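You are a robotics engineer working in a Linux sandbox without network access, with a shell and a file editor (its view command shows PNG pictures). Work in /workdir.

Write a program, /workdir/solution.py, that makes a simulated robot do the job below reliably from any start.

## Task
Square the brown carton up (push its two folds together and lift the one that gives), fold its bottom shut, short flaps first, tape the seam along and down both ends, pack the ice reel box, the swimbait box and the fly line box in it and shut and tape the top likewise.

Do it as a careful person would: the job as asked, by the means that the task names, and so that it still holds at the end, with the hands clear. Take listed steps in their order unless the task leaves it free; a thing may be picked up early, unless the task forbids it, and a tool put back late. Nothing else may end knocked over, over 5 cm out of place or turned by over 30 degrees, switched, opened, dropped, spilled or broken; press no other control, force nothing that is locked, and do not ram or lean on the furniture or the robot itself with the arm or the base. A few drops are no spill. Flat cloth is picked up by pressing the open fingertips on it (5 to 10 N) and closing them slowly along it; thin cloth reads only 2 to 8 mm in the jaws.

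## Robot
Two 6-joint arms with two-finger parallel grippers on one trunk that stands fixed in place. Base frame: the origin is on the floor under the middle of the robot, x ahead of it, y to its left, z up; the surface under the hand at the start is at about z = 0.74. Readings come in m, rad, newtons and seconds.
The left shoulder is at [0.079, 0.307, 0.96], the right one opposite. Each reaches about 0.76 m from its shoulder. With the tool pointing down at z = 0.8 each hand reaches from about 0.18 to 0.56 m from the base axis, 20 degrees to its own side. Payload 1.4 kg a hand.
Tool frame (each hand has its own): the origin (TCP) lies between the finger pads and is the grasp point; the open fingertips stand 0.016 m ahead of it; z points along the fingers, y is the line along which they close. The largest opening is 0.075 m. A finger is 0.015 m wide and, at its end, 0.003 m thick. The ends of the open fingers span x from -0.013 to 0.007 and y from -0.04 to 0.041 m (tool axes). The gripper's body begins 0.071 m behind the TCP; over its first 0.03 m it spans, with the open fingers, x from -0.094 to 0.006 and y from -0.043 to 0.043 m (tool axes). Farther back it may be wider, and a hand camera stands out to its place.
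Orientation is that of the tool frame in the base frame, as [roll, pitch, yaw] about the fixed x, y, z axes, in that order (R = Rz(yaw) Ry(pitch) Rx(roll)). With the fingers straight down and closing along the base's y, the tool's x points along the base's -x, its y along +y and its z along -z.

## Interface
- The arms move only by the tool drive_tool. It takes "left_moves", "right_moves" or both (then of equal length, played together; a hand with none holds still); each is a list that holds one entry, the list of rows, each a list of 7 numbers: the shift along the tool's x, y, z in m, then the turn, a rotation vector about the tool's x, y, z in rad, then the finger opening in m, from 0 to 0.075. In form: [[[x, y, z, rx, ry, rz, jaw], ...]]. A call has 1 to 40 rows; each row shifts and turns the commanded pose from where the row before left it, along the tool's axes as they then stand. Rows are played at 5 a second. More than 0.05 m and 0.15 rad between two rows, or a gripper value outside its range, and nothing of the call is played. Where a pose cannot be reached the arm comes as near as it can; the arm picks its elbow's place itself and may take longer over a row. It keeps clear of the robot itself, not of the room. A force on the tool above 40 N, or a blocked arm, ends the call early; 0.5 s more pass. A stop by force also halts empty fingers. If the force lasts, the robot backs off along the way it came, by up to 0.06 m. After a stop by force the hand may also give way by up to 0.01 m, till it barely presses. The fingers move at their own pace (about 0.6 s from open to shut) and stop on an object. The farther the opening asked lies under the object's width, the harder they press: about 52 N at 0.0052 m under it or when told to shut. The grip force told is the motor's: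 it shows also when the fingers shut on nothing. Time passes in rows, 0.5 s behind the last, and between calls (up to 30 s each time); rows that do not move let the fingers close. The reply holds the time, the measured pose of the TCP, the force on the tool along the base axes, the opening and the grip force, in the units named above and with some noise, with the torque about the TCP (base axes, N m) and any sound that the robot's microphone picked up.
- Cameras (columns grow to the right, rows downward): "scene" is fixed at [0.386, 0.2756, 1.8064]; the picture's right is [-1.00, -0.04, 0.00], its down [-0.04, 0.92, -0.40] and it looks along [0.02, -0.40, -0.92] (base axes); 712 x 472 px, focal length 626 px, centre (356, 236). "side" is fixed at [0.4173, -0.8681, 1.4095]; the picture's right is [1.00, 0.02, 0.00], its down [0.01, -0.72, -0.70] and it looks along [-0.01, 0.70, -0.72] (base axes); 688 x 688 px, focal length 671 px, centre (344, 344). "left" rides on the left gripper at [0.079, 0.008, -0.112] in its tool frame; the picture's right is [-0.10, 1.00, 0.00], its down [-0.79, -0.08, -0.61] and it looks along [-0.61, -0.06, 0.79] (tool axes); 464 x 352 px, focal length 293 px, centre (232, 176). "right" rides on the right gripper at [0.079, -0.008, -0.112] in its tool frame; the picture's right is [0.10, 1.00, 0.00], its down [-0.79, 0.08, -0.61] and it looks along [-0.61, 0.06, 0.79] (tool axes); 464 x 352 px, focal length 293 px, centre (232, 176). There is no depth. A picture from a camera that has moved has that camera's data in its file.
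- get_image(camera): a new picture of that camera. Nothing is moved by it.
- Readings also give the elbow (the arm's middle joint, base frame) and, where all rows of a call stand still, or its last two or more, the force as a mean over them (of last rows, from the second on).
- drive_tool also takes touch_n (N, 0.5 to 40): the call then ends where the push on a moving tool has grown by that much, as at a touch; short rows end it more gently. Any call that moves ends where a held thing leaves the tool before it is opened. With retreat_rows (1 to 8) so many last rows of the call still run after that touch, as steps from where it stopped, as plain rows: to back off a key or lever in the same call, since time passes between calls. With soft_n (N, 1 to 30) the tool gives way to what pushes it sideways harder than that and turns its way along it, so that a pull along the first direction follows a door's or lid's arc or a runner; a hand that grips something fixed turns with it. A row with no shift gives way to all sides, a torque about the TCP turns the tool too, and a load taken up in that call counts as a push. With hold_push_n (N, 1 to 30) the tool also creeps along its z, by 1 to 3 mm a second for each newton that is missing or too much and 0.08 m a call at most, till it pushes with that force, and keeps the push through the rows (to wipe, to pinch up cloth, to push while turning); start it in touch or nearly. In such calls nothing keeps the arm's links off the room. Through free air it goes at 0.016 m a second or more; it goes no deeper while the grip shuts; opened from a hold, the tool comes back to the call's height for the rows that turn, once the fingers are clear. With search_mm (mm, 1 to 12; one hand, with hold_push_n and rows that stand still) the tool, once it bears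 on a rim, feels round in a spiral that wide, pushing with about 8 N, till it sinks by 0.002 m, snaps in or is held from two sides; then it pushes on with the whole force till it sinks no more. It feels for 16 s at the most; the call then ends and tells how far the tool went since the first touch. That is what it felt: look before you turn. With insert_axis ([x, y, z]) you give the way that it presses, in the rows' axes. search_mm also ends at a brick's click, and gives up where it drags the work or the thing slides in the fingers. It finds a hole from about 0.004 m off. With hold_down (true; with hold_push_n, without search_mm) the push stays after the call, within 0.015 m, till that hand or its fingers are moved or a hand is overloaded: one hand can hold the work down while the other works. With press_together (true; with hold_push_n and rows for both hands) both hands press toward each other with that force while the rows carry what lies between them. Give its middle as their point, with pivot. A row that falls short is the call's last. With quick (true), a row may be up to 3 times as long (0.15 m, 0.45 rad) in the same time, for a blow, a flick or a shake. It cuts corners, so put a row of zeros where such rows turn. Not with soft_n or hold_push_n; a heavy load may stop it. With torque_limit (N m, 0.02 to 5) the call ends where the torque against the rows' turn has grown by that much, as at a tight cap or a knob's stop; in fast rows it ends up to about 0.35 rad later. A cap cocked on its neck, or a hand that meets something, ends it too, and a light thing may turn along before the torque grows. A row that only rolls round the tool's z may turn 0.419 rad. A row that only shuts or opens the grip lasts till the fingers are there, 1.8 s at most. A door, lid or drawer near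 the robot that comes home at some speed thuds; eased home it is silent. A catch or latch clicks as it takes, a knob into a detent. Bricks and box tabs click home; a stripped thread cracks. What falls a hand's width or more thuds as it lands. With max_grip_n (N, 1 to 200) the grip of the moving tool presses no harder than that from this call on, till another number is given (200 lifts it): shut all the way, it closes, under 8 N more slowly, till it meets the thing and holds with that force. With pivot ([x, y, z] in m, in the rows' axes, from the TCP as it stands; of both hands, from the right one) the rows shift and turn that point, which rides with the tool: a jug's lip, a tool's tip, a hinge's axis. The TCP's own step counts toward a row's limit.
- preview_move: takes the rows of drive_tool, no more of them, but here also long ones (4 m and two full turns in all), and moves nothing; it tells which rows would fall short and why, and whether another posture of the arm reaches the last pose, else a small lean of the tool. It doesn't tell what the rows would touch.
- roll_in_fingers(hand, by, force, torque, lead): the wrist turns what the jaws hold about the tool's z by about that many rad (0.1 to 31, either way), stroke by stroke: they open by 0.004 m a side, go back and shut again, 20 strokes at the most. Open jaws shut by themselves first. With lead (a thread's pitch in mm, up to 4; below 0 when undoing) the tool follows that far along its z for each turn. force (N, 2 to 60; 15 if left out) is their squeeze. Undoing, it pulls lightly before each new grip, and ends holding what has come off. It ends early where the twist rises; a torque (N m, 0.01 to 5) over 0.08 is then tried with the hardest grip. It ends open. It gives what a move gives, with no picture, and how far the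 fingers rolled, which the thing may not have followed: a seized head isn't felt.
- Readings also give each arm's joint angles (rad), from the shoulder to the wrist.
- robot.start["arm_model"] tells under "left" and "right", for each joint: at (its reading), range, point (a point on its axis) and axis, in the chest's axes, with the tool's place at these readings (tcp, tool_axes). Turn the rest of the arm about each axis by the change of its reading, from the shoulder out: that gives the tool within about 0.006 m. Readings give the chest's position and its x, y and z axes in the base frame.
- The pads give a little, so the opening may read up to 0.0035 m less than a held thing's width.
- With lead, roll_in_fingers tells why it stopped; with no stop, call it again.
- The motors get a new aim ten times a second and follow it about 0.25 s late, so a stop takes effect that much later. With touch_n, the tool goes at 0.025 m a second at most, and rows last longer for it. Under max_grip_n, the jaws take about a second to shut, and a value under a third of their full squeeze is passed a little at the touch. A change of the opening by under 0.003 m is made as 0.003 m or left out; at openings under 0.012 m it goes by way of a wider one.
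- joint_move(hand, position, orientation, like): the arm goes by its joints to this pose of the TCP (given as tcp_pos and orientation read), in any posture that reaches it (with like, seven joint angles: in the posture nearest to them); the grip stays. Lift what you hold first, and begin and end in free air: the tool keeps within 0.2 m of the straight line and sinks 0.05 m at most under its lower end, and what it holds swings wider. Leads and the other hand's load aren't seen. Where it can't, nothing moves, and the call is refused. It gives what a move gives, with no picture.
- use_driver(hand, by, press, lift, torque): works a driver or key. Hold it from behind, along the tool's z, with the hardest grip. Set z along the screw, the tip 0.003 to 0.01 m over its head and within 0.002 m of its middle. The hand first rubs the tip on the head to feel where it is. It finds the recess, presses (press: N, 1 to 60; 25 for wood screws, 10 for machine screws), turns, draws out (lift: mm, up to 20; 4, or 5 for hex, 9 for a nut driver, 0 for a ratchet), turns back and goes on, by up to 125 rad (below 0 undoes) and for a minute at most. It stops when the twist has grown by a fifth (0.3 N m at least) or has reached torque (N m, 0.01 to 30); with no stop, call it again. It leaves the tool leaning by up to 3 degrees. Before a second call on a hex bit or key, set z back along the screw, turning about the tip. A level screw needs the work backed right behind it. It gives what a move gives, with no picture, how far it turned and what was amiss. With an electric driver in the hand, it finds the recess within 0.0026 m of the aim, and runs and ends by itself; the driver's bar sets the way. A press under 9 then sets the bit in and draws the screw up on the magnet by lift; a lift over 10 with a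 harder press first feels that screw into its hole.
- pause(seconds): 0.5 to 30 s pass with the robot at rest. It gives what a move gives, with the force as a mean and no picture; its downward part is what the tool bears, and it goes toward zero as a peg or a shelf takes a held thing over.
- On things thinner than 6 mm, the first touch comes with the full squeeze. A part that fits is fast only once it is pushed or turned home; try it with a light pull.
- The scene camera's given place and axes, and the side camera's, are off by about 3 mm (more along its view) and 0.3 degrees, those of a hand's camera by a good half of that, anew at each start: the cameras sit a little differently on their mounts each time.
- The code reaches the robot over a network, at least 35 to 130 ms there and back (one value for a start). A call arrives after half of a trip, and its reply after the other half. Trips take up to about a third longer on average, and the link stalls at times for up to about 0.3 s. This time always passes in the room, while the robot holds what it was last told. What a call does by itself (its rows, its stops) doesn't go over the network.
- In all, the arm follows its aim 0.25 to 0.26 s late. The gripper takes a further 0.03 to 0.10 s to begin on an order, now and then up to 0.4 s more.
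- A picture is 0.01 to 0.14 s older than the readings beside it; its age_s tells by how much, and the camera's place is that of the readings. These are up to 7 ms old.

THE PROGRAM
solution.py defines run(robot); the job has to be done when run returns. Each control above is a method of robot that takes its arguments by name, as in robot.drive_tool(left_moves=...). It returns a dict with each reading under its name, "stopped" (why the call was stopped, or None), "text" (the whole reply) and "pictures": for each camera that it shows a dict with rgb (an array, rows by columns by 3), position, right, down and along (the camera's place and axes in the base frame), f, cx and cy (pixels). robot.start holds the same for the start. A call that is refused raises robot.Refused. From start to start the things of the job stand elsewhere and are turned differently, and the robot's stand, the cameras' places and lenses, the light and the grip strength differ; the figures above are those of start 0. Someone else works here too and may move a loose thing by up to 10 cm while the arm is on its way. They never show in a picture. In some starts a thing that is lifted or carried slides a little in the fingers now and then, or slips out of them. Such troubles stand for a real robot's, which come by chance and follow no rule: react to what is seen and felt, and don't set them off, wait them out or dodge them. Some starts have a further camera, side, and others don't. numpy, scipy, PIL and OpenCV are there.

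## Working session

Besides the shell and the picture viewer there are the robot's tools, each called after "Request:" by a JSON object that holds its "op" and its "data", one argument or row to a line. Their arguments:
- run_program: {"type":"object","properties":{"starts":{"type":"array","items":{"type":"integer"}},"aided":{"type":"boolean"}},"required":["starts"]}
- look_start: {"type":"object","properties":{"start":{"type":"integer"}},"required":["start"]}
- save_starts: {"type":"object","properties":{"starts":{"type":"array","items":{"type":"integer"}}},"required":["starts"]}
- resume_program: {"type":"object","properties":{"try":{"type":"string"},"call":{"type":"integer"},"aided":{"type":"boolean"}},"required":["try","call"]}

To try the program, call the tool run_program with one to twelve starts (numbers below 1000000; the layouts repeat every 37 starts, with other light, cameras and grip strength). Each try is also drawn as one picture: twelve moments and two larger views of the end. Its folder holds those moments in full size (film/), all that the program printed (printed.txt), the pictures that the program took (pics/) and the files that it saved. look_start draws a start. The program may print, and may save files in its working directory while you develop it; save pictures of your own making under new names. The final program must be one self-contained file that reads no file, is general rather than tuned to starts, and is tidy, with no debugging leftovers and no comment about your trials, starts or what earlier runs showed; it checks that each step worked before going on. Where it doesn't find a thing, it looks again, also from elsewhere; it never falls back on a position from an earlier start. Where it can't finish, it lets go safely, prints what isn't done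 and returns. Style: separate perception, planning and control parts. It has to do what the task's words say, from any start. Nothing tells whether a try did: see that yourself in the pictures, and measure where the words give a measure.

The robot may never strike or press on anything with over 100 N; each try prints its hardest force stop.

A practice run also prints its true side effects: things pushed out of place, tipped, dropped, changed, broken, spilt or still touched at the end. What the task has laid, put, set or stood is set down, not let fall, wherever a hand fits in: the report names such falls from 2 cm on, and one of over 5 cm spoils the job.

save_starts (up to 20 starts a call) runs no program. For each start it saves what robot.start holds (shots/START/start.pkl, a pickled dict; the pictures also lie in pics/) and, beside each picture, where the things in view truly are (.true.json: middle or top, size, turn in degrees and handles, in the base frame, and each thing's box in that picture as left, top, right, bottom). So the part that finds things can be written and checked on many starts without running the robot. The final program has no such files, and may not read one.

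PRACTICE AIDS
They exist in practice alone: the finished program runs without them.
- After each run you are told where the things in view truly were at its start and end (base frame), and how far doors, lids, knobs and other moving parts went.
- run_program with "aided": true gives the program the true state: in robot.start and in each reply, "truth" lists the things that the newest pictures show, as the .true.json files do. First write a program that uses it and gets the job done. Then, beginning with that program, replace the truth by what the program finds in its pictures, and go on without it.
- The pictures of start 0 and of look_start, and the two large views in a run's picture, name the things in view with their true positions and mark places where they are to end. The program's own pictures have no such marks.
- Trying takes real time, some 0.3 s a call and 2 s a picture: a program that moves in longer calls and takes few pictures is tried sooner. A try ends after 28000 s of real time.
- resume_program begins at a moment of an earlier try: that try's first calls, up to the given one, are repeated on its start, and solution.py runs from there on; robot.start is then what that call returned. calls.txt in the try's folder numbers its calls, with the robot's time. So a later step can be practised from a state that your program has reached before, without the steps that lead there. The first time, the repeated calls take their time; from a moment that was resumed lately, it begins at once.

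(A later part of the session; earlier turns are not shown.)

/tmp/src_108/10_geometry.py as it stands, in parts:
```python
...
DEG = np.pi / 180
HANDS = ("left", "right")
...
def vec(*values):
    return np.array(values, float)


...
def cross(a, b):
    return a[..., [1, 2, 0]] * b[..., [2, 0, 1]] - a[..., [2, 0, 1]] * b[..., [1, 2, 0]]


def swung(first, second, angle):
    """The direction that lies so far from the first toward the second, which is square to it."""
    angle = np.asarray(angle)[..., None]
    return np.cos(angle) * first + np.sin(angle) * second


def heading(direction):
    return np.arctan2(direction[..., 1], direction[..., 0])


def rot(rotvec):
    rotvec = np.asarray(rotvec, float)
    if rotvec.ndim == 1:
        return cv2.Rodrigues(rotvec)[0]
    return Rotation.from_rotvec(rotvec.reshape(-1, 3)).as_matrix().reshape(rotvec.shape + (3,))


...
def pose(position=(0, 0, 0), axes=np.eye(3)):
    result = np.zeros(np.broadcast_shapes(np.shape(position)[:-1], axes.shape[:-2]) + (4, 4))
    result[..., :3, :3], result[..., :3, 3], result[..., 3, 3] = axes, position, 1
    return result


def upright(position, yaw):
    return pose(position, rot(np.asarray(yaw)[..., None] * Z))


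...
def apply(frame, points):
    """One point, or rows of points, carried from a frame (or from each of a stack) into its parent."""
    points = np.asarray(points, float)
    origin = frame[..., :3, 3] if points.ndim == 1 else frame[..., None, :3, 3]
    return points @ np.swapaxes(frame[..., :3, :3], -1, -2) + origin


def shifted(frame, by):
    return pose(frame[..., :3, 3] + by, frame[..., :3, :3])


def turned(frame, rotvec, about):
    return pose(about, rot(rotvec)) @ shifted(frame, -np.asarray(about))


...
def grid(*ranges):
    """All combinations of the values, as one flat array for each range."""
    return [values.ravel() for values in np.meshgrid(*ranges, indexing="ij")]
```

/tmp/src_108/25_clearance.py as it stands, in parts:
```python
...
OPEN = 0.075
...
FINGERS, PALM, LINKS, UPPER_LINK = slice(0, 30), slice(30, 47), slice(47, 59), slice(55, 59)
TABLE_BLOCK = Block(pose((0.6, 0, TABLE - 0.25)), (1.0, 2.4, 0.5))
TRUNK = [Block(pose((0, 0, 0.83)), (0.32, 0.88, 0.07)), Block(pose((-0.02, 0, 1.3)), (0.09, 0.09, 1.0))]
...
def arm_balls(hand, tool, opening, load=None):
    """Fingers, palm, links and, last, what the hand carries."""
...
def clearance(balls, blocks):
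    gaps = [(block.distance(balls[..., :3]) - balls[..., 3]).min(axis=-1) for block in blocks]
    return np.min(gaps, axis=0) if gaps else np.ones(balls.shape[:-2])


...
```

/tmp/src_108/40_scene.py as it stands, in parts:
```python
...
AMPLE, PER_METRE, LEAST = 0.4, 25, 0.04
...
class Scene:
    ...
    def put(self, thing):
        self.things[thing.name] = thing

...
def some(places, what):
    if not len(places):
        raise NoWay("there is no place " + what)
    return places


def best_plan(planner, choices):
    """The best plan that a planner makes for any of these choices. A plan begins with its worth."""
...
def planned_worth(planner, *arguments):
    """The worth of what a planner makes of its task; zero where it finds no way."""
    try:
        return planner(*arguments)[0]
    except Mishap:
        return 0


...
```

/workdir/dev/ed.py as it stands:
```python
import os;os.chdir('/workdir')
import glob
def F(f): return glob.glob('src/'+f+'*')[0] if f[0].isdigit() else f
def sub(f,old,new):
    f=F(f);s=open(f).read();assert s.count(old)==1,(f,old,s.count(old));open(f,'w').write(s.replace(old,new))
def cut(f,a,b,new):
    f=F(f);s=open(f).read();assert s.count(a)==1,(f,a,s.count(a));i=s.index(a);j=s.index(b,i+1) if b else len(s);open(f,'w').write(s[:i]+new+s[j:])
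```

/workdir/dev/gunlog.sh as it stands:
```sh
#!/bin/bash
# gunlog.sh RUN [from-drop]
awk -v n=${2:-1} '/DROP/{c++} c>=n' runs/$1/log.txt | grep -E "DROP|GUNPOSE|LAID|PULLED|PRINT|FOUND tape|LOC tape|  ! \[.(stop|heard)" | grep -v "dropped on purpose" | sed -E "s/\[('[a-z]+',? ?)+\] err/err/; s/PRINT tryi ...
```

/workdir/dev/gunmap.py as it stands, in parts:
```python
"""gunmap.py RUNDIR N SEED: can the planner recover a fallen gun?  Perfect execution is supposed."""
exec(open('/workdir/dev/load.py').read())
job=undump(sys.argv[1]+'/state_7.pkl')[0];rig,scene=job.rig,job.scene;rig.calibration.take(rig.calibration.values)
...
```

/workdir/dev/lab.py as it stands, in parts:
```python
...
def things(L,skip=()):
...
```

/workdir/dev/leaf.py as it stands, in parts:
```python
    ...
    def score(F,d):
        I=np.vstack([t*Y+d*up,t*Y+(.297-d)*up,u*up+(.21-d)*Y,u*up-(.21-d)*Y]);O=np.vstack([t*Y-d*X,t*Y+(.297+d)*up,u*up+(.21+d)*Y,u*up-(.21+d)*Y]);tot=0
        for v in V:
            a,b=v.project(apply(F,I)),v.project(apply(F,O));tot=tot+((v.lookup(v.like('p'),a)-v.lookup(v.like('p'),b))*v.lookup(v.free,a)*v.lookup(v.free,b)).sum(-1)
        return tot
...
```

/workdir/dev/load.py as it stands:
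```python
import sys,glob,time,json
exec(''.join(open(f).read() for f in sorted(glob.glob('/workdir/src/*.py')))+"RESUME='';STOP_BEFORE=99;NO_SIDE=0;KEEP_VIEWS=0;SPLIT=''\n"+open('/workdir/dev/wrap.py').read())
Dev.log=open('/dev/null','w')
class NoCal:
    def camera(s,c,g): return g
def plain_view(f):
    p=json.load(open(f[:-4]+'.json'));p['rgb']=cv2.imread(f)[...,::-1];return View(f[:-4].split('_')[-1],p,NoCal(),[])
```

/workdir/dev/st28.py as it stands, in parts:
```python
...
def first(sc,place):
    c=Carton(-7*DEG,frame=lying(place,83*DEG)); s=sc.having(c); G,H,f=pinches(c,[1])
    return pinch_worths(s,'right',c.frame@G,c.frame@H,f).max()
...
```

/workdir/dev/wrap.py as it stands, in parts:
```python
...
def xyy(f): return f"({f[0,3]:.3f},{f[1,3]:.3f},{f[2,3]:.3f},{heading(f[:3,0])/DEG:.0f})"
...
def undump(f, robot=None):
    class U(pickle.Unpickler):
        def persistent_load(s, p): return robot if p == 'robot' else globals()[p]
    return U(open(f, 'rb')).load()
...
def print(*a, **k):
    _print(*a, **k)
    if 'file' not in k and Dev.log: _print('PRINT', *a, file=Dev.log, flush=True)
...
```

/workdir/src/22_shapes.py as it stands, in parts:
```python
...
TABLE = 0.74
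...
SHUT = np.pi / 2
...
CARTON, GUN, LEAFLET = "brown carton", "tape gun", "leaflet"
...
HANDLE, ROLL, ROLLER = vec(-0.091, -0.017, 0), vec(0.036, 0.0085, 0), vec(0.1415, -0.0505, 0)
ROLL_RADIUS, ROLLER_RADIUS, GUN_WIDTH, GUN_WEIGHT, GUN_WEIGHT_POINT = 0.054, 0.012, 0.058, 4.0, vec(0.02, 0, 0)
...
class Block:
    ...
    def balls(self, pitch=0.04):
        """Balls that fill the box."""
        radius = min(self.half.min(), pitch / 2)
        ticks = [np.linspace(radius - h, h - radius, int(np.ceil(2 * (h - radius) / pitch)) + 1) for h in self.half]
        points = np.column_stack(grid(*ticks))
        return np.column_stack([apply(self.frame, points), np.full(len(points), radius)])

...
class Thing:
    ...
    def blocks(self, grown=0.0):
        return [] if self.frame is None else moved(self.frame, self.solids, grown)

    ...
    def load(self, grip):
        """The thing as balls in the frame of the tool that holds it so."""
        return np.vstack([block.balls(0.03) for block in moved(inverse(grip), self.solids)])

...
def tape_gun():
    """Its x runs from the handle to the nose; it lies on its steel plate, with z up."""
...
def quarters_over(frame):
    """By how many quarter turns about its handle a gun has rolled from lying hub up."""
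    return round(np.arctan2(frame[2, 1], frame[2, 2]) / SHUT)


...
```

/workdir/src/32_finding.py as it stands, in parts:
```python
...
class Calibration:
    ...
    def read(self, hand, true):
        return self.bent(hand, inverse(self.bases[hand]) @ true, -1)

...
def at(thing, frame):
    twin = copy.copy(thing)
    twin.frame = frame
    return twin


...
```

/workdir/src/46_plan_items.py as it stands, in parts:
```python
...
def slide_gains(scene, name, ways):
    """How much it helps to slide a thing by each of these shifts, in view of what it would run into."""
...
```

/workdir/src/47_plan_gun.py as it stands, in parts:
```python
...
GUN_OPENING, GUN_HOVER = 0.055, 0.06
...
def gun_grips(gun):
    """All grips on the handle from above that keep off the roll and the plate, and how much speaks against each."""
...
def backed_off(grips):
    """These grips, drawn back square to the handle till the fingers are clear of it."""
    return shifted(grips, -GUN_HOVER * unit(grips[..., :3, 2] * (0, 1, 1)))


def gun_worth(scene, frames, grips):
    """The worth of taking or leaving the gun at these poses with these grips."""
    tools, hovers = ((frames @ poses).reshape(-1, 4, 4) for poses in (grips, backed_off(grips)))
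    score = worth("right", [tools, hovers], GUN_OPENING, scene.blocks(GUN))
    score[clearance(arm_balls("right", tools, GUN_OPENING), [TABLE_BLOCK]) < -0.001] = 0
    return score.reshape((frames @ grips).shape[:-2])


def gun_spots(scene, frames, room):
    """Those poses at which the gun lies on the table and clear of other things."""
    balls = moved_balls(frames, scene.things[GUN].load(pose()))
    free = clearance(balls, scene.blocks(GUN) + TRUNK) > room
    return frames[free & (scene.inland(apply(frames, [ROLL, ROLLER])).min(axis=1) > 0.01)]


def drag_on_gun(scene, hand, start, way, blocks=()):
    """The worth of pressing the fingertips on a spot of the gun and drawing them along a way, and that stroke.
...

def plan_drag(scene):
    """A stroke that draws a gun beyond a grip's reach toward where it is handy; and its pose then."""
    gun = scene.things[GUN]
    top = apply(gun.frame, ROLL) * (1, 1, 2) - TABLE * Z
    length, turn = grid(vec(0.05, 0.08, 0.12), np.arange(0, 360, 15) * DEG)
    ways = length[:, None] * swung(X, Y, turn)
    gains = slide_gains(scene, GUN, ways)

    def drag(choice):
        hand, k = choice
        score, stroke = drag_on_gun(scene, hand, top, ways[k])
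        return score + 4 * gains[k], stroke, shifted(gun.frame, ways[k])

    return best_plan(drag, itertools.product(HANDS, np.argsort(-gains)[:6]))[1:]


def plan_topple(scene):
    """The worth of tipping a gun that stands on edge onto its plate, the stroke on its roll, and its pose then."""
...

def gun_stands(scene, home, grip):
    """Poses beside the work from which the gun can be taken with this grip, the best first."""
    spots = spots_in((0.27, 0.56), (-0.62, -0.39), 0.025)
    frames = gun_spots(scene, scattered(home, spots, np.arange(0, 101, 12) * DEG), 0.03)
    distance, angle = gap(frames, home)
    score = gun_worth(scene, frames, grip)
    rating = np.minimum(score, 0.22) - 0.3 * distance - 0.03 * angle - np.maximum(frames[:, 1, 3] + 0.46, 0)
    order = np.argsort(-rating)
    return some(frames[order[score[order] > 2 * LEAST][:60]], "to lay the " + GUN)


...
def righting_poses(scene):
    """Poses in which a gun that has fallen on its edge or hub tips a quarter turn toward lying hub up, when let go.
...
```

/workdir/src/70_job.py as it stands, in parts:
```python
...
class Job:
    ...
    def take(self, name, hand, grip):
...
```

```bash
cd /workdir && for s in 318 320; do grep -n -B6 -A2 "arm was blocked.*pose is now" runs/109_start$s/log.txt | grep -v "fit \|find " | cut -c1-260 | head -34; echo; done
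```

```text
550-[512 843s] lay_gun:3159 | r[ 0.355 -0.397  0.801] e[-7.  1. -4.] 3.7d F[-0. -0. -1.] g22 held[-5. -2.  8.] w87 b 90 89 48 43 t 0 0 2 0 @0.479,-0.134,0.866 y142 t90
551-[513 844s] lay_gun:3161 | r[ 0.355 -0.396  0.8  ] e[-2. -2.  2.] 0.4d F[-1.  1.  1.] g22 w87 b 90 89 48 43 t 0 0 2 0 @0.479,-0.134,0.866 y142 t90
552-[514 846s]    MOVED tape gun [0.417, -0.432, 0.8] -27.0 -> [0.404, -0.445, 0.791] -34.0 90
553-[514 846s] fingers right 74.5mm 0.1N
554-[515 847s] lay_gun:3168 | r[ 0.355 -0.397  0.802] e[-2. -2.  3.] 1.0d F[ 1. -0.  4.] g74 f11:table+3 w87 b 90 89 48 43 t 0 0 2 0 @0.479,-0.134,0.866 y142 t90
555-[516 849s]    MOVED tape gun [0.404, -0.445, 0.791] -34.0 -> [0.395, -0.451, 0.79] -23.0 90
556:[516 849s]    ! ['the right forearm leant on something, up to 12 N', 'stopped in row 5 (right hand): the arm was blocked; the commanded pose is now the measured one']
557:PRINT trying again: stopped in row 5 (right hand): the arm was blocked; the commanded pose is now the measured one
558-[517 849s] withdraw:2526 | l[0.195 0.509 0.958] e[0. 0. 0.] 0.0d F[ 0. -0.  0.] g0 | r[ 0.338 -0.432  0.803] e[ 0. -0.  0.] 0.1d F[ 0. -0. -1.] g75 w87 b 90 89 48 43 t 0 0 2 0 @0.479,-0.134,0.866 y142 t90
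559-[518 851s]    MOVED tape gun [0.395, -0.451, 0.79] -23.0 -> [0.398, -0.462, 0.803] -13.0 90
--
721-[658 1071s] lay_gun:3161 | r[ 0.357 -0.396  0.799] e[-1. -1.  0.] 1.0d F[0. 1. 1.] g22 w87 b 90 89 48 43 t 0 0 1? 0 @0.476,-0.140,0.866 y135 t90
722-[659 1073s]    MOVED tape gun [0.417, -0.431, 0.8] -26.0 -> [0.405, -0.442, 0.791] -33.0 90
723-[659 1073s]    ! ['the right forearm leant on something, up to 9 N']
724-[659 1073s] fingers right 74.5mm 0.1N
725-[660 1074s] lay_gun:3168 | r[ 0.357 -0.396  0.802] e[-0. -2.  3.] 1.5d F[ 1. -3.  6.] g74 f11:table+2 w87 b 90 89 48 43 t 0 0 1? 0 @0.476,-0.140,0.866 y135 t90
726-[661 1075s]    MOVED tape gun [0.405, -0.442, 0.791] -33.0 -> [0.401, -0.444, 0.791] -29.0 90
727:[661 1075s]    ! ['the right forearm leant on something, up to 29 N', 'stopped in row 3 (right hand): the arm was blocked; the commanded pose is now the measured one']
728:PRINT trying again: stopped in row 3 (right hand): the arm was blocked; the commanded pose is now the measured one
729-[662 1076s]    ! ['the right forearm leant on something, up to 5 N']
730-[662 1076s] withdraw:2526 | l[ 0.328 -0.082  1.004] e[ 0. -0.  0.] 0.0d F[ 0.  0. -0.] g30 | r[ 0.35  -0.409  0.804] e[ 0. -0.  0.] 0.0d F[ 1. -1. -0.] g75 w87 b 90 89 48 43 t 0 0 1? 0 @0.476,-0.140,0.866 y135 t90

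559-[529 854s] lay_gun:3158>travel | r[ 0.355 -0.355  0.826] e[-6.  1. -8.] 3.9d F[ 0.  0. -4.] g22 held[5. 2. 7.] 
560-[530 855s] lay_gun:3159 | r[ 0.357 -0.356  0.801] e[-5.  1. -4.] 2.6d F[-1.  0. -2.] g22 held[4. 1. 8.] w88 b 89 88 50 46 t 2 0 1 1? @0.482,-0.138,0.866 y135 t90
561-[531 856s] lay_gun:3161 | r[ 0.356 -0.355  0.799] e[-1. -1.  1.] 1.3d F[ 0. -1.  2.] g22 w88 b 89 88 50 46 t 2 0 1 1? @0.482,-0.138,0.866 y135 t90
562-[532 857s]    MOVED tape gun [0.426, -0.396, 0.8] -27.0 -> [0.411, -0.408, 0.789] -36.0 90
563-[532 857s] fingers right 74.5mm 0.1N
564-[533 858s] lay_gun:3168 | r[ 0.358 -0.357  0.796] e[ 0. -2.  3.] 0.7d F[ 1. -3.  7.] g74 f11:table+2 w88 b 89 88 50 46 t 2 0 1 1? @0.482,-0.138,0.866 y135 t90
565:[534 860s]    ! ['the right forearm leant on something, up to 14 N', 'stopped in row 6 (right hand): the arm was blocked; the commanded pose is now the measured one']
566:PRINT trying again: stopped in row 6 (right hand): the arm was blocked; the commanded pose is now the measured one
567-[535 861s] withdraw:2526 | l[ 0.332 -0.082  1.   ] e[ 0. -0. -0.] 0.0d F[-0. -0. -0.] g30 | r[ 0.333 -0.399  0.795] e[-0.  0.  0.] 0.0d F[ 0. -0.  0.] g74 f11:table+1 w88 b 89 88 50 46 t 2 0 1 1? @0.482,-0.138,0.866 y135 t90
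568-[536 863s]    ! ['the right forearm leant on something, up to 4 N']
```

```bash
cd /workdir && cat > /tmp/a.py <<'E'
exec(open('/workdir/dev/load.py').read())
job,*_=undump('/workdir/runs/109_start318/state_7.pkl'); scene=job.scene; job.rig.calibration.take(job.rig.calibration.values)
scene.put(at(tape_gun(), upright(vec(0.458,-0.52,0.769),80*DEG)@pose(axes=rot(np.pi*X))))
grips,_=gun_grips(scene.things[GUN]); goals=righting_poses(scene)
sc=gun_worth(scene,goals[:,None],grips)
T=goals[:,None]@grips; H=goals[:,None]@backed_off(grips)
low=shifted(T,(H-T)[...,:3,3]*(1,1,0)-0.012*Z)
i,j=np.nonzero(sc>LEAST); print(len(i))
B=arm_balls('right',low[i,j],OPEN); c=clearance(B,TRUNK); t=clearance(B[:,LINKS],[TABLE_BLOCK])
near=np.linalg.norm(T[i,j][:,:3,3]-vec(0.357,-0.396,0.8),axis=1)<0.012
for k in np.flatnonzero(near)[:10]:
    b=arm_balls('right',T[i[k],j[k]],OPEN)
    print(xyy(goals[i[k]]),T[i[k],j[k]][:3,2],sc[i[k],j[k]].round(2),'trunk',clearance(b,TRUNK).round(3),c[k].round(3),'links-table',t[k].round(3),B[k][LINKS][:4])
for x in np.unique(goals[:,0,3].round(2)):
    m=np.abs(goals[i,0,3]-x)<.01
    if m.any(): print(x,m.sum(),(c[m]>0.01).sum())
E
python3 /tmp/a.py
```

```text
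863
(0.420,-0.440,0.799,-27) [ 0.326  0.905 -0.273] 0.06 trunk 0.045 0.045 links-table 0.017 [[ 0.233 -0.583  0.825  0.036]
 [ 0.24  -0.595  0.793  0.036]
 [ 0.268 -0.64   0.855  0.045]
 [ 0.253 -0.617  0.898  0.04 ]]
(0.420,-0.440,0.799,-27) [ 0.485  0.84  -0.242] 0.16 trunk 0.045 0.044 links-table 0.01 [[ 0.209 -0.565  0.817  0.036]
 [ 0.217 -0.579  0.786  0.036]
 [ 0.242 -0.623  0.85   0.045]
 [ 0.231 -0.603  0.895  0.04 ]]
(0.420,-0.440,0.799,-27) [ 0.485  0.84  -0.242] 0.16 trunk 0.045 0.041 links-table 0.012 [[ 0.205 -0.572  0.819  0.036]
 [ 0.212 -0.585  0.788  0.036]
 [ 0.237 -0.631  0.851  0.045]
 [ 0.226 -0.61   0.896  0.04 ]]
(0.420,-0.440,0.799,-27) [ 0.629  0.75  -0.203] 0.05 trunk 0.04 0.034 links-table 0.004 [[ 0.186 -0.551  0.811  0.036]
 [ 0.193 -0.565  0.78   0.036]
 [ 0.215 -0.609  0.846  0.045]
 [ 0.207 -0.593  0.893  0.04 ]]
0.3 26 26
0.34 53 51
0.38 94 85
0.42 156 153
0.46 186 183
0.5 170 170
0.54 178 178
```

```bash
cd /workdir && cat >> /tmp/a.py <<'E'
lt=clearance(arm_balls('right',T[i,j],OPEN)[:,LINKS],[TABLE_BLOCK])
print(np.percentile(lt,[0,10,25,50,75,90,100]).round(3))
for lim in (0,0.025,0.03,0.035,0.04,0.05):
    m=lt>lim; print(lim,m.sum(),sc[i,j][m].max().round(2),(sc[i,j][m]>0.12).sum())
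for g in ((0.42,-0.48,-42),(0.38,-0.36,-27),(0.54,-0.52,-57),(0.54,-0.56,-27),(0.54,-0.48,-42)):
    m=(np.abs(goals[i,0,3]-g[0])<.01)&(np.abs(goals[i,1,3]-g[1])<.01)&(np.abs(heading(goals[i,:3,0])/DEG-g[2])<3); print(g,lt[m].round(3),sc[i,j][m].round(2))
E
python3 /tmp/a.py | tail -14
```

```text
0.5 170 170
0.54 178 178
[0.01  0.026 0.037 0.05  0.057 0.063 0.065]
0 863 0.32 396
0.025 784 0.32 376
0.03 732 0.32 364
0.035 674 0.32 358
0.04 593 0.32 350
0.05 441 0.32 315
(0.42, -0.48, -42) [0.051 0.033 0.034 0.03  0.031 0.028 0.035 0.037 0.038 0.04 ] [0.09 0.09 0.07 0.12 0.14 0.05 0.1  0.12 0.09 0.08]
(0.38, -0.36, -27) [] []
(0.54, -0.52, -57) [0.063 0.065 0.058 0.06  0.065 0.057 0.059] [0.25 0.24 0.23 0.23 0.27 0.07 0.08]
(0.54, -0.56, -27) [0.052 0.045 0.047 0.037 0.039 0.057 0.05  0.052 0.042 0.044 0.053 0.055 0.045 0.047] [0.11 0.09 0.09 0.12 0.14 0.11 0.1  0.1  0.18 0.17 0.11 0.1  0.2  0.18]
(0.54, -0.48, -42) [0.063 0.065 0.058 0.06  0.052 0.054 0.065 0.057 0.059] [0.21 0.21 0.21 0.21 0.14 0.16 0.21 0.22 0.23]
```

```bash
cd /workdir && python3 - <<'E'
exec(open('dev/ed.py').read())
sub('47','''    score[clearance(arm_balls("right", tools, GUN_OPENING), [TABLE_BLOCK]) < -0.001] = 0
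''','''    balls = arm_balls("right", tools, GUN_OPENING)
    score[(clearance(balls, [TABLE_BLOCK]) < -0.001) | (clearance(balls[:, LINKS], [TABLE_BLOCK]) < 0.04)] = 0
''')
E
bash dev/gunlog.sh 109_start317 3 200 | sed -E 's/err\[[^]]*\]//; s/\[\[.*//; s/tilt[0-9]+//' | grep -v LOC | head -32; grep -n "push:" runs/109_start317/log.txt | tail -12 | cut -c1-140
```

```text
[446 734s] DROP 3 22/33  0.0
[462 753s] FOUND (0.681,-0.514,0.790,152)  +1.0d  (stale) over -1 pitch 20 [0.682, -0.511, 0.789] 151.0 90 
[466 759s] FOUND (0.681,-0.513,0.790,153)  +1.6d   over -1 pitch 21 [0.682, -0.511, 0.789] 151.0 90 
[477 782s] FOUND (0.707,-0.510,0.789,164)  +1.5d   over -1 pitch 21 [0.708, -0.508, 0.789] 163.0 90 
[477 782s] PULLED right to (0.561,-0.513,0.790,153) -1
[486 805s] FOUND (0.739,-0.513,0.790,166)  +0.4d   over -1 pitch 21 [0.738, -0.511, 0.789] 166.0 90 
[486 805s] PULLED right to (0.587,-0.510,0.789,164) -1
[495 824s] FOUND (0.804,-0.555,0.790,176)  +1.5d   over -1 pitch 20 [0.805, -0.551, 0.789] 174.0 90 
[495 824s] PULLED right to (0.654,-0.598,0.790,166) -1
[504 842s] FOUND (0.773,-0.563,0.827,166)  +3.3d   over -1 pitch -48 [0.775, -0.563, 0.827] 163.0 90 
[504 842s] PULLED right to (0.684,-0.555,0.790,176) -1
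[513 860s] FOUND (0.663,-0.539,0.827,164)  +1.3d   over -1 pitch -49 [0.663, -0.538, 0.827] 163.0 90 
[513 860s] PULLED right to (0.657,-0.532,0.827,166) -1
[530 889s] FOUND (0.533,-0.528,0.769,-91)  +1.0d   over 0 pitch 0 [0.533, -0.527, 0.769] -92.0 0 
[530 889s] LAID (0.540,-0.520,0.789,-90) 0 0.94
[541 908s] DROP 4 6/19  0.0
[558 929s] FOUND (0.517,-0.430,0.791,-125)  -1.4d  (stale) over 1 pitch 8 [0.523, -0.425, 0.786] -124.0 90 
[562 935s] FOUND (0.519,-0.427,0.790,-125)  -1.4d   over 1 pitch 9 [0.523, -0.425, 0.786] -124.0 90 
[571 951s] FOUND (0.515,-0.434,0.791,-125)  -1.7d   over 1 pitch 7 [0.525, -0.427, 0.786] -123.0 90 
[571 951s] PULLED right to (0.583,-0.473,0.769,-117) 0
[580 964s] FOUND (0.524,-0.429,0.790,-123)  -1.1d   over 1 pitch 9 [0.529, -0.429, 0.786] -122.0 90 
[580 964s] PULLED right to (0.581,-0.480,0.769,-118) 0
[589 980s] FOUND (0.567,-0.463,0.791,-104)  -1.1d   over 1 pitch 8 [0.573, -0.46, 0.786] -103.0 90 
[589 980s] PULLED right to (0.591,-0.473,0.769,-115) 0
[600 996s] FOUND (0.565,-0.464,0.791,-105)  -1.5d   over 1 pitch 8 [0.571, -0.46, 0.786] -103.0 90 
[600 996s] PULLED right to (0.645,-0.483,0.769,-96) 0
[609 1012s] FOUND (0.617,-0.479,0.791,-86)  -1.8d   over 1 pitch 8 [0.623, -0.475, 0.786] -84.0 90 
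[609 1012s] PULLED right to (0.642,-0.484,0.769,-97) 0
[619 1031s] FOUND (0.602,-0.469,0.770,-69)  -0.0d   over 2 pitch 4 [0.606, -0.468, 0.767] -69.0 176 
[619 1031s] PULLED right to (0.501,-0.510,0.791,-86) 1
[636 1060s] FOUND (0.526,-0.521,0.790,-63)  -0.3d   over -1 pitch 21 [0.53, -0.523, 0.789] -63.0 90 
[636 1060s] LAID (0.540,-0.520,0.799,-57) -1 -0.24
504:[472 777s] push:2915 | r[ 0.523 -0.495  0.891] e[ 3. -1. -2.] 0.8d F[ 1. -1. -0.] g0 w89 b 89 89 48 44 t 1 0 1? 1 @0.478,-0.139,0.866 y1
516:[482 800s] push:2915 | r[ 0.539 -0.497  0.888] e[-3. -0. -3.] 0.9d F[-1. -0. -2.] g0 w89 b 89 89 48 44 t 1 0 1? 1 @0.478,-0.139,0.866 y1
526:[491 822s] push:2915 | r[ 0.611 -0.586  0.89 ] e[ 1.  0. -3.] 0.4d F[-0.  0. -1.] g0 w89 b 89 89 48 44 t 1 0 1? 1 @0.478,-0.139,0.866 y1
536:[500 840s] push:2915 | r[ 0.633 -0.55   0.887] e[-0.  1. -2.] 0.7d F[ 1. -0. -0.] g0 w89 b 89 89 48 44 t 1 0 1? 1 @0.478,-0.139,0.866 y1
546:[509 858s] push:2915 | r[ 0.621 -0.531  0.891] e[-0.  1. -2.] 0.6d F[ 0. -0. -0.] g0 w89 b 89 89 48 44 t 1 0 1? 1 @0.478,-0.139,0.866 y1
616:[567 949s] push:2915 | r[ 0.552 -0.5    0.904] e[1. 1. 1.] 0.8d F[-1.  1. -0.] g0 w89 b 89 89 48 44 t 1 0 1? 1 @0.478,-0.139,0.866 y136 
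627:[576 962s] push:2915 | r[ 0.557 -0.499  0.906] e[2. 0. 3.] 1.2d F[-0. -0. -0.] g0 w89 b 89 89 48 44 t 1 0 1? 1 @0.478,-0.139,0.866 y136 
638:[585 978s] push:2915 | r[ 0.563 -0.492  0.903] e[ 0. -1. -0.] 0.4d F[-0. -0. -1.] g0 w89 b 89 89? 48 44 t 1 0 1? 1 @0.478,-0.139,0.866 y
648:[595 993s] push:2915 | r[ 0.623 -0.517  0.896] e[ 2. -4. -6.] 0.4d F[ 0.  1. -1.] g0 w89 b 89 89? 48 44 t 1 0 1? 1 @0.478,-0.139,0.866 y
660:[605 1009s] push:2915 | r[ 0.617 -0.515  0.9  ] e[-0.  0. -1.] 0.6d F[-0. -0. -2.] g0 w89 b 89 89? 48 44 t 1 0 1? 1 @0.478,-0.139,0.866 
671:[615 1028s] push:2915 | r[ 0.495 -0.544  0.907] e[-0.  0. -4.] 0.4d F[-0. -0. -0.] g0 w89 b 89 89 48 44 t 1 0 1? 1 @0.478,-0.139,0.866 y
699:[641 1073s] push:2915 | r[ 0.479 -0.592  0.888] e[-1. -0. -5.] 0.4d F[-0. -1. -1.] g0 w89 b 89 89 48 44 t 1 0 1? 1 @0.478,-0.139,0.866 y
```

```bash
cd /workdir && python3 - <<'E'
exec(open('dev/ed.py').read())
cut('47','def plan_drag','def gun_stands','''def plan_topple(scene, side=1):
    """The worth of tipping a gun on edge onto its plate (side 1) or hub, the stroke on its roll, and its pose then."""
    gun = scene.things[GUN]
    middle, upper = apply(gun.frame, ROLL), side * gun.frame[:3, 2]
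    foot = middle * (1, 1, 0) + TABLE * Z - GUN_WIDTH / 2 * upper
    goal, = some(gun_spots(scene, turned(gun.frame, SHUT * cross(upper, Z), foot)[None], 0.003), "to tip the " + GUN)
    start = middle + ROLL_RADIUS * Z - 0.012 * upper
    return *best_plan(lambda hand: drag_on_gun(scene, hand, start, -0.065 * upper, gun.blocks()[:1]), HANDS), goal


def plan_drag(scene):
    """A stroke that draws a gun beyond a grip's reach toward where it is handy; and its pose then.

    On edge, it would roll away under the fingers, so it is laid flat first.
    """
    gun = scene.things[GUN]
    if quarters_over(gun.frame) % 2 and planned_worth(plan_topple, scene, -1):
        return plan_topple(scene, -1)[1:]
    top = apply(gun.frame, ROLL) * (1, 1, 2) - TABLE * Z
    length, turn = grid(vec(0.05, 0.08, 0.12), np.arange(0, 360, 15) * DEG)
    ways = length[:, None] * swung(X, Y, turn)
    gains = slide_gains(scene, GUN, ways)

    def drag(choice):
        hand, k = choice
        score, stroke = drag_on_gun(scene, hand, top, ways[k])
        return score + 4 * gains[k], stroke, shifted(gun.frame, ways[k])

    return best_plan(drag, itertools.product(HANDS, np.argsort(-gains)[:6]))[1:]


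''')
E
grep -n -B12 -A3 "force on the tool\|stopped in row 1[78]" runs/109_start318/log.txt | grep -v "fit \|find " | cut -c1-330 | head -50; sed -n 56,119p src/43_plan_flat.py
```

```text
105-[104 180s] take:2890 | l[0.352 0.171 0.794] e[ 2. -0. -4.] 0.2d F[-0.  1. -2.] g56 held[ 3. -1. -1.] w2 b 0 0 0 0 t 0 0 0? 0 @0.412,-0.031,0.742 y-100 t0
106-[105 182s] set_down:2903>travel | l[0.415 0.223 0.826] e[ 2. -0. -2.] 0.4d F[-1.  0. -1.] g56 held[ 2. -1. -2.] 
107-[109 185s] lower:2431 | l[0.413 0.224 0.771] e[ 0.  1. -1.] 0.2d F[-0.  0. -2.] g56 H10:table-2 held[ 1. -1. -2.] w2 b 0 0 0 0 t 0? 0 0 0 @0.412,-0.031,0.742 y-100 t0
108-[110 186s] fingers left 74.9mm 0.1N
109-[111 188s] set_down:2909 | l[0.414 0.223 0.825] e[ 1. -0. -3.] 0.1d F[-0. -0. -1.] g75 w2 b 0 0 0 0 t 0? 0 0 0 @0.412,-0.031,0.742 y-100 t0
111-[114 188s] LOC ice reel box (0.416,0.224,0.760,-144) ['sc', 'si', 'le'] err[ 0.6 -0.2  0. ] +0.0d tilt0 
112-[115 190s] approach:2865>travel | l[0.437 0.109 0.788] e[2. 2. 0.] 0.4d F[-1. -0.  1.] g0 
113-[116 193s] approach:2865>travel | r[ 0.362 -0.274  0.801] e[-2. -0. -2.] 0.6d F[ 0.  0. -1.] g74 
115-[120 193s] LOC brown carton (0.398,-0.106,0.746,-100) ['sc', 'si', 'le', 'ri'] err[-0.9 -0.8 -0.2] +0.3d lean-88.0 up[0. 0. 0. 0.]  w2 b 0 0 0 0 t 0 0 0? 0 @0.412,-0.031,0.742 y-100 t0
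116-[121 196s] square:2977 | l[0.433 0.107 0.749] e[0. 2. 2.] 0.4d F[-2.  3.  5.] g0 f0:table-6 | r[ 0.363 -0.275  0.766] e[-2.  0.  4.] 0.6d F[ 1. -2. 13.] g74 f0:table-3 w2 b 0 0 0 0 t 0 0 0? 0 @0.412,-0.031,0.742 y-100 t0
117:[122 200s]    ! ['stopped in row 18 (left hand): the force on the tool passed its limit at 41 N (the readings are from after the stop); the commanded pose is now the measured one']
118:PRINT trying again: stopped in row 18 (left hand): the force on the tool passed its limit at 41 N (the readings are from after the stop); the commanded pose is now the measured one
119-[123 200s] withdraw:2526 | l[0.429 0.099 0.751] e[ 0. -0. -0.] 0.2d F[0. 3. 4.] g0 f0:lw-0 f1:table-5 | r[ 0.368 -0.244  0.775] e[0. 0. 0.] 0.0d F[ 0. -3.  1.] g75 f0:bw-3 f1:rw-0 w2 b 0 0 0 0 t 0 0 0? 0 @0.414,-0.019,0.742 y-100 t0
120-[124 202s] fingers right 74.9mm 1.6N
121-[125 204s] withdraw:2536 | l[0.433 0.122 0.833] e[-1. -1. -4.] 0.6d F[ 1.  0. -1.] g0 w2 b 0 0 0 0 t 0 0 0? 0 @0.413,-0.012,0.744 y-100 t1
--
140-[141 222s] LOC tape gun (0.416,-0.444,0.769,10) ['sc', 'si', 'le'] err[1.9 1.6 0. ] -0.4d tilt0 
142-[141 222s] LOC ice reel box (0.415,0.225,0.760,-144) ['sc', 'si', 'le'] err[0.4 0.9 0. ] -0.1d tilt0 
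144-[141 222s] LOC fly line box (0.534,0.308,0.757,111) ['sc', 'si', 'le'] err[0.2 0.1 0.5] -0.7d tilt0 
146-[141 222s] LOC swimbait box (0.364,0.352,0.755,68) ['sc', 'si', 'le'] err[0.1 1.  0. ] -0.4d tilt0 
147-[142 227s] approach:2865>travel | l[0.432 0.127 0.787] e[-3. -1. -1.] 0.7d F[-2.  0.  1.] g0 
148-[143 228s] approach:2865>travel | r[ 0.371 -0.251  0.803] e[-0.  3. -0.] 1.0d F[-0. -0. -1.] g74 
150-[147 228s] LOC brown carton (0.401,-0.087,0.746,-99) ['sc', 'si', 'le', 'ri'] err[-0.7 -0.6 -0.2] +0.5d lean-88.0 up[0. 0. 0. 0.]  w2 b 0 0 0 0 t 0 0 -0? 0 @0.414,-0.012,0.742 y-100 t0
151-[148 231s] square:2977 | l[0.431 0.125 0.75 ] e[-2. -0.  2.] 0.5d F[0. 2. 6.] g0 f0:table-5 | r[ 0.37  -0.255  0.766] e[0. 3. 4.] 0.5d F[-0. -0. 13.] g74 f1:table-3 w2 b 0 0 0 0 t 0 0 -0? 0 @0.414,-0.012,0.742 y-100 t0
152:[149 235s]    ! ['stopped in row 17 (left hand): the force on the tool passed its limit at 42 N (the readings are from after the stop); the commanded pose is now the measured one']
153:PRINT trying again: stopped in row 17 (left hand): the force on the tool passed its limit at 42 N (the readings are from after the stop); the commanded pose is now the measured one
154-[150 235s] withdraw:2526 | l[0.43 0.12 0.75] e[0. 0. 0.] 0.2d F[3. 6. 7.] g0 f1:lw+0 f0:table-5 | r[ 0.375 -0.223  0.776] e[0. 0. 0.] 0.4d F[-1. -1.  0.] g74 f0:bw-2 f1:rw+0 w2 b 0 0 0 0 t 0 0 -0? 0 @0.415,0.003,0.742 y-99 t0
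155-[151 238s]    ! ['heard: thud']
156-[151 238s] withdraw:2536 | l[0.429 0.118 0.837] e[-1. -2. -4.] 1.1d F[-1.  0.  0.] g0 w2 b -0 0 0 0 t 0 0 -0? 0 @0.414,0.008,0.742 y-98 t0
                   for hand in HANDS]
        plans.append((min(score, 0.2) + 0.15 * share, strokes, way[-1]))
        if score > 0.15:
            break
    if not plans:
        raise NoWay("the arms find no way to slide the carton")
    return max(plans, key=lambda plan: plan[0])[1:]


class Squaring:
    """The left hand props one fold; a pad of the open right hand pushes the other fold and swings it up and over."""

    def __init__(self, place, opened):
        self.place, self.opened = place, opened
        self.levels = dict.fromkeys(HANDS, 0.0)

    def prop(self, back, height):
        axes = tool_axes(swung(-Z, X, 35 * DEG), -Y)
        return self.place @ placed(TIP, axes, vec(-FOLD - back, 0, self.levels["left"] + height))

    def pad(self, angle, out, up, tilt=20):
        """The pad's edge at an offset from the fold, as that stands with the walls opened by this angle."""
        spot = FOLD * X + SHORT_WALL * swung(X, Z, angle) + vec(out, 0, self.levels["right"] + up)
        return self.place @ placed(PAD_EDGE, tool_axes(swung(-Z, -X, tilt * DEG), -Y), spot)

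    def beside(self, height):
        """Both hands a little outside the folds of the flat carton."""
        return {"left": self.prop(0.02, height), "right": self.pad(0, 0.018, height)}

    def lift(self):
        """Both hands' strokes, from beside the folds till the walls stand upright. All slack is taken up first."""
        angles = vec(0, 0, 0, 6, 10, 15, 22, 30, 40, 50, 60, 70, 80, 90) * DEG
        angles = np.maximum(angles, self.opened)
        squeeze = np.interp(angles / DEG, (6, 10, 15, 22, 30, 50), (26, 14, 6, 4, 2, 0))
        squeeze *= np.append((0, 0.15), np.ones(len(angles) - 2))
        depths = np.append((0.011, 0.009), np.full(len(angles) - 2, 0.006))
        pads = [self.pad(angle, -depth, NOTCH - SHORT_WALL * np.sin(FLAT)) for angle, depth in zip(angles, depths)]
        props = [self.prop(0.02, 0.001), self.prop(0.004, 0.001)] + [self.prop(0.004, 0)] * (len(pads) + 1)
        pads = np.concatenate([[self.pad(angles[0], 0.018, NOTCH - SHORT_WALL * np.sin(FLAT))] * 3, pads])
        squeeze = np.append(np.zeros(3), squeeze)[:, None]
        down = 8 * (np.arange(len(pads)) > 1)[:, None] * Z
        toward = unit(apply(self.place, -FOLD * X) - apply(pads, PAD_EDGE))
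        return [Stroke("left", props, 0.85 * squeeze * self.place[:3, 0] - down),
                Stroke("right", pads, squeeze * toward, PAD_EDGE)]

    def steady(self):
        """The pad bears down on the upper corner, so that the carton stays put without the left hand."""
        return self.pad(88 * DEG, -0.002, BOARD - 0.016)

    def overbend(self):
        """The creases spring back, so the corner is taken far beyond upright."""
        return [self.pad(angle, -0.002, BOARD - 0.012, 8) for angle in np.linspace(93 * DEG, OVERBENT, 8)]

    def release(self):
        back = [self.pad(angle * DEG, -0.002, BOARD - 0.009, 8) for angle in (135, 120, 105, 95, 85, 75)]
        return back + [self.pad(75 * DEG, 0.01, 0.04, 8)]

    def worth(self, blocks):
        """The worth of squaring at each of a stack of places."""
        left = [self.prop(0.02, 0.004), self.prop(0.13, 0.13)]
        right = [self.pad(0, 0.018, 0.004), self.pad(SHUT, 0, 0), self.pad(OVERBENT, 0, 0, 8)]
        return worth("right", right, OPEN, blocks, score=worth("left", left, 0, blocks))
```

```bash
cd /workdir && for r in 09[0-9] 10[0-9]; do for d in runs/${r}_*; do [ -f $d/log.txt ] || continue; n=$(grep -c "square:" $d/log.txt); m=$(awk '/===== 3/{f=1} /===== 4/{f=0} f && /PRINT/' $d/log.txt | wc -l); k=$(awk '/===== 3/{f=1} /===== 4/{f=0} f && /pause \(8/' $d/log.txt | wc -l); [ $n -gt 0 ] && echo "$d $m $k"; done; done | awk '{t++} $2>0||$3>1{print} END{print t}'; grep -l "trying again" runs/10[015]_*/printed.txt | while read f; do echo $f $(grep -c "passed its limit" $f); done | awk '$2>0'
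```

```text
runs/092_start53 0 2
runs/099_start59 1 2
runs/108_start304 1 1
runs/109_start318 2 1
79
```

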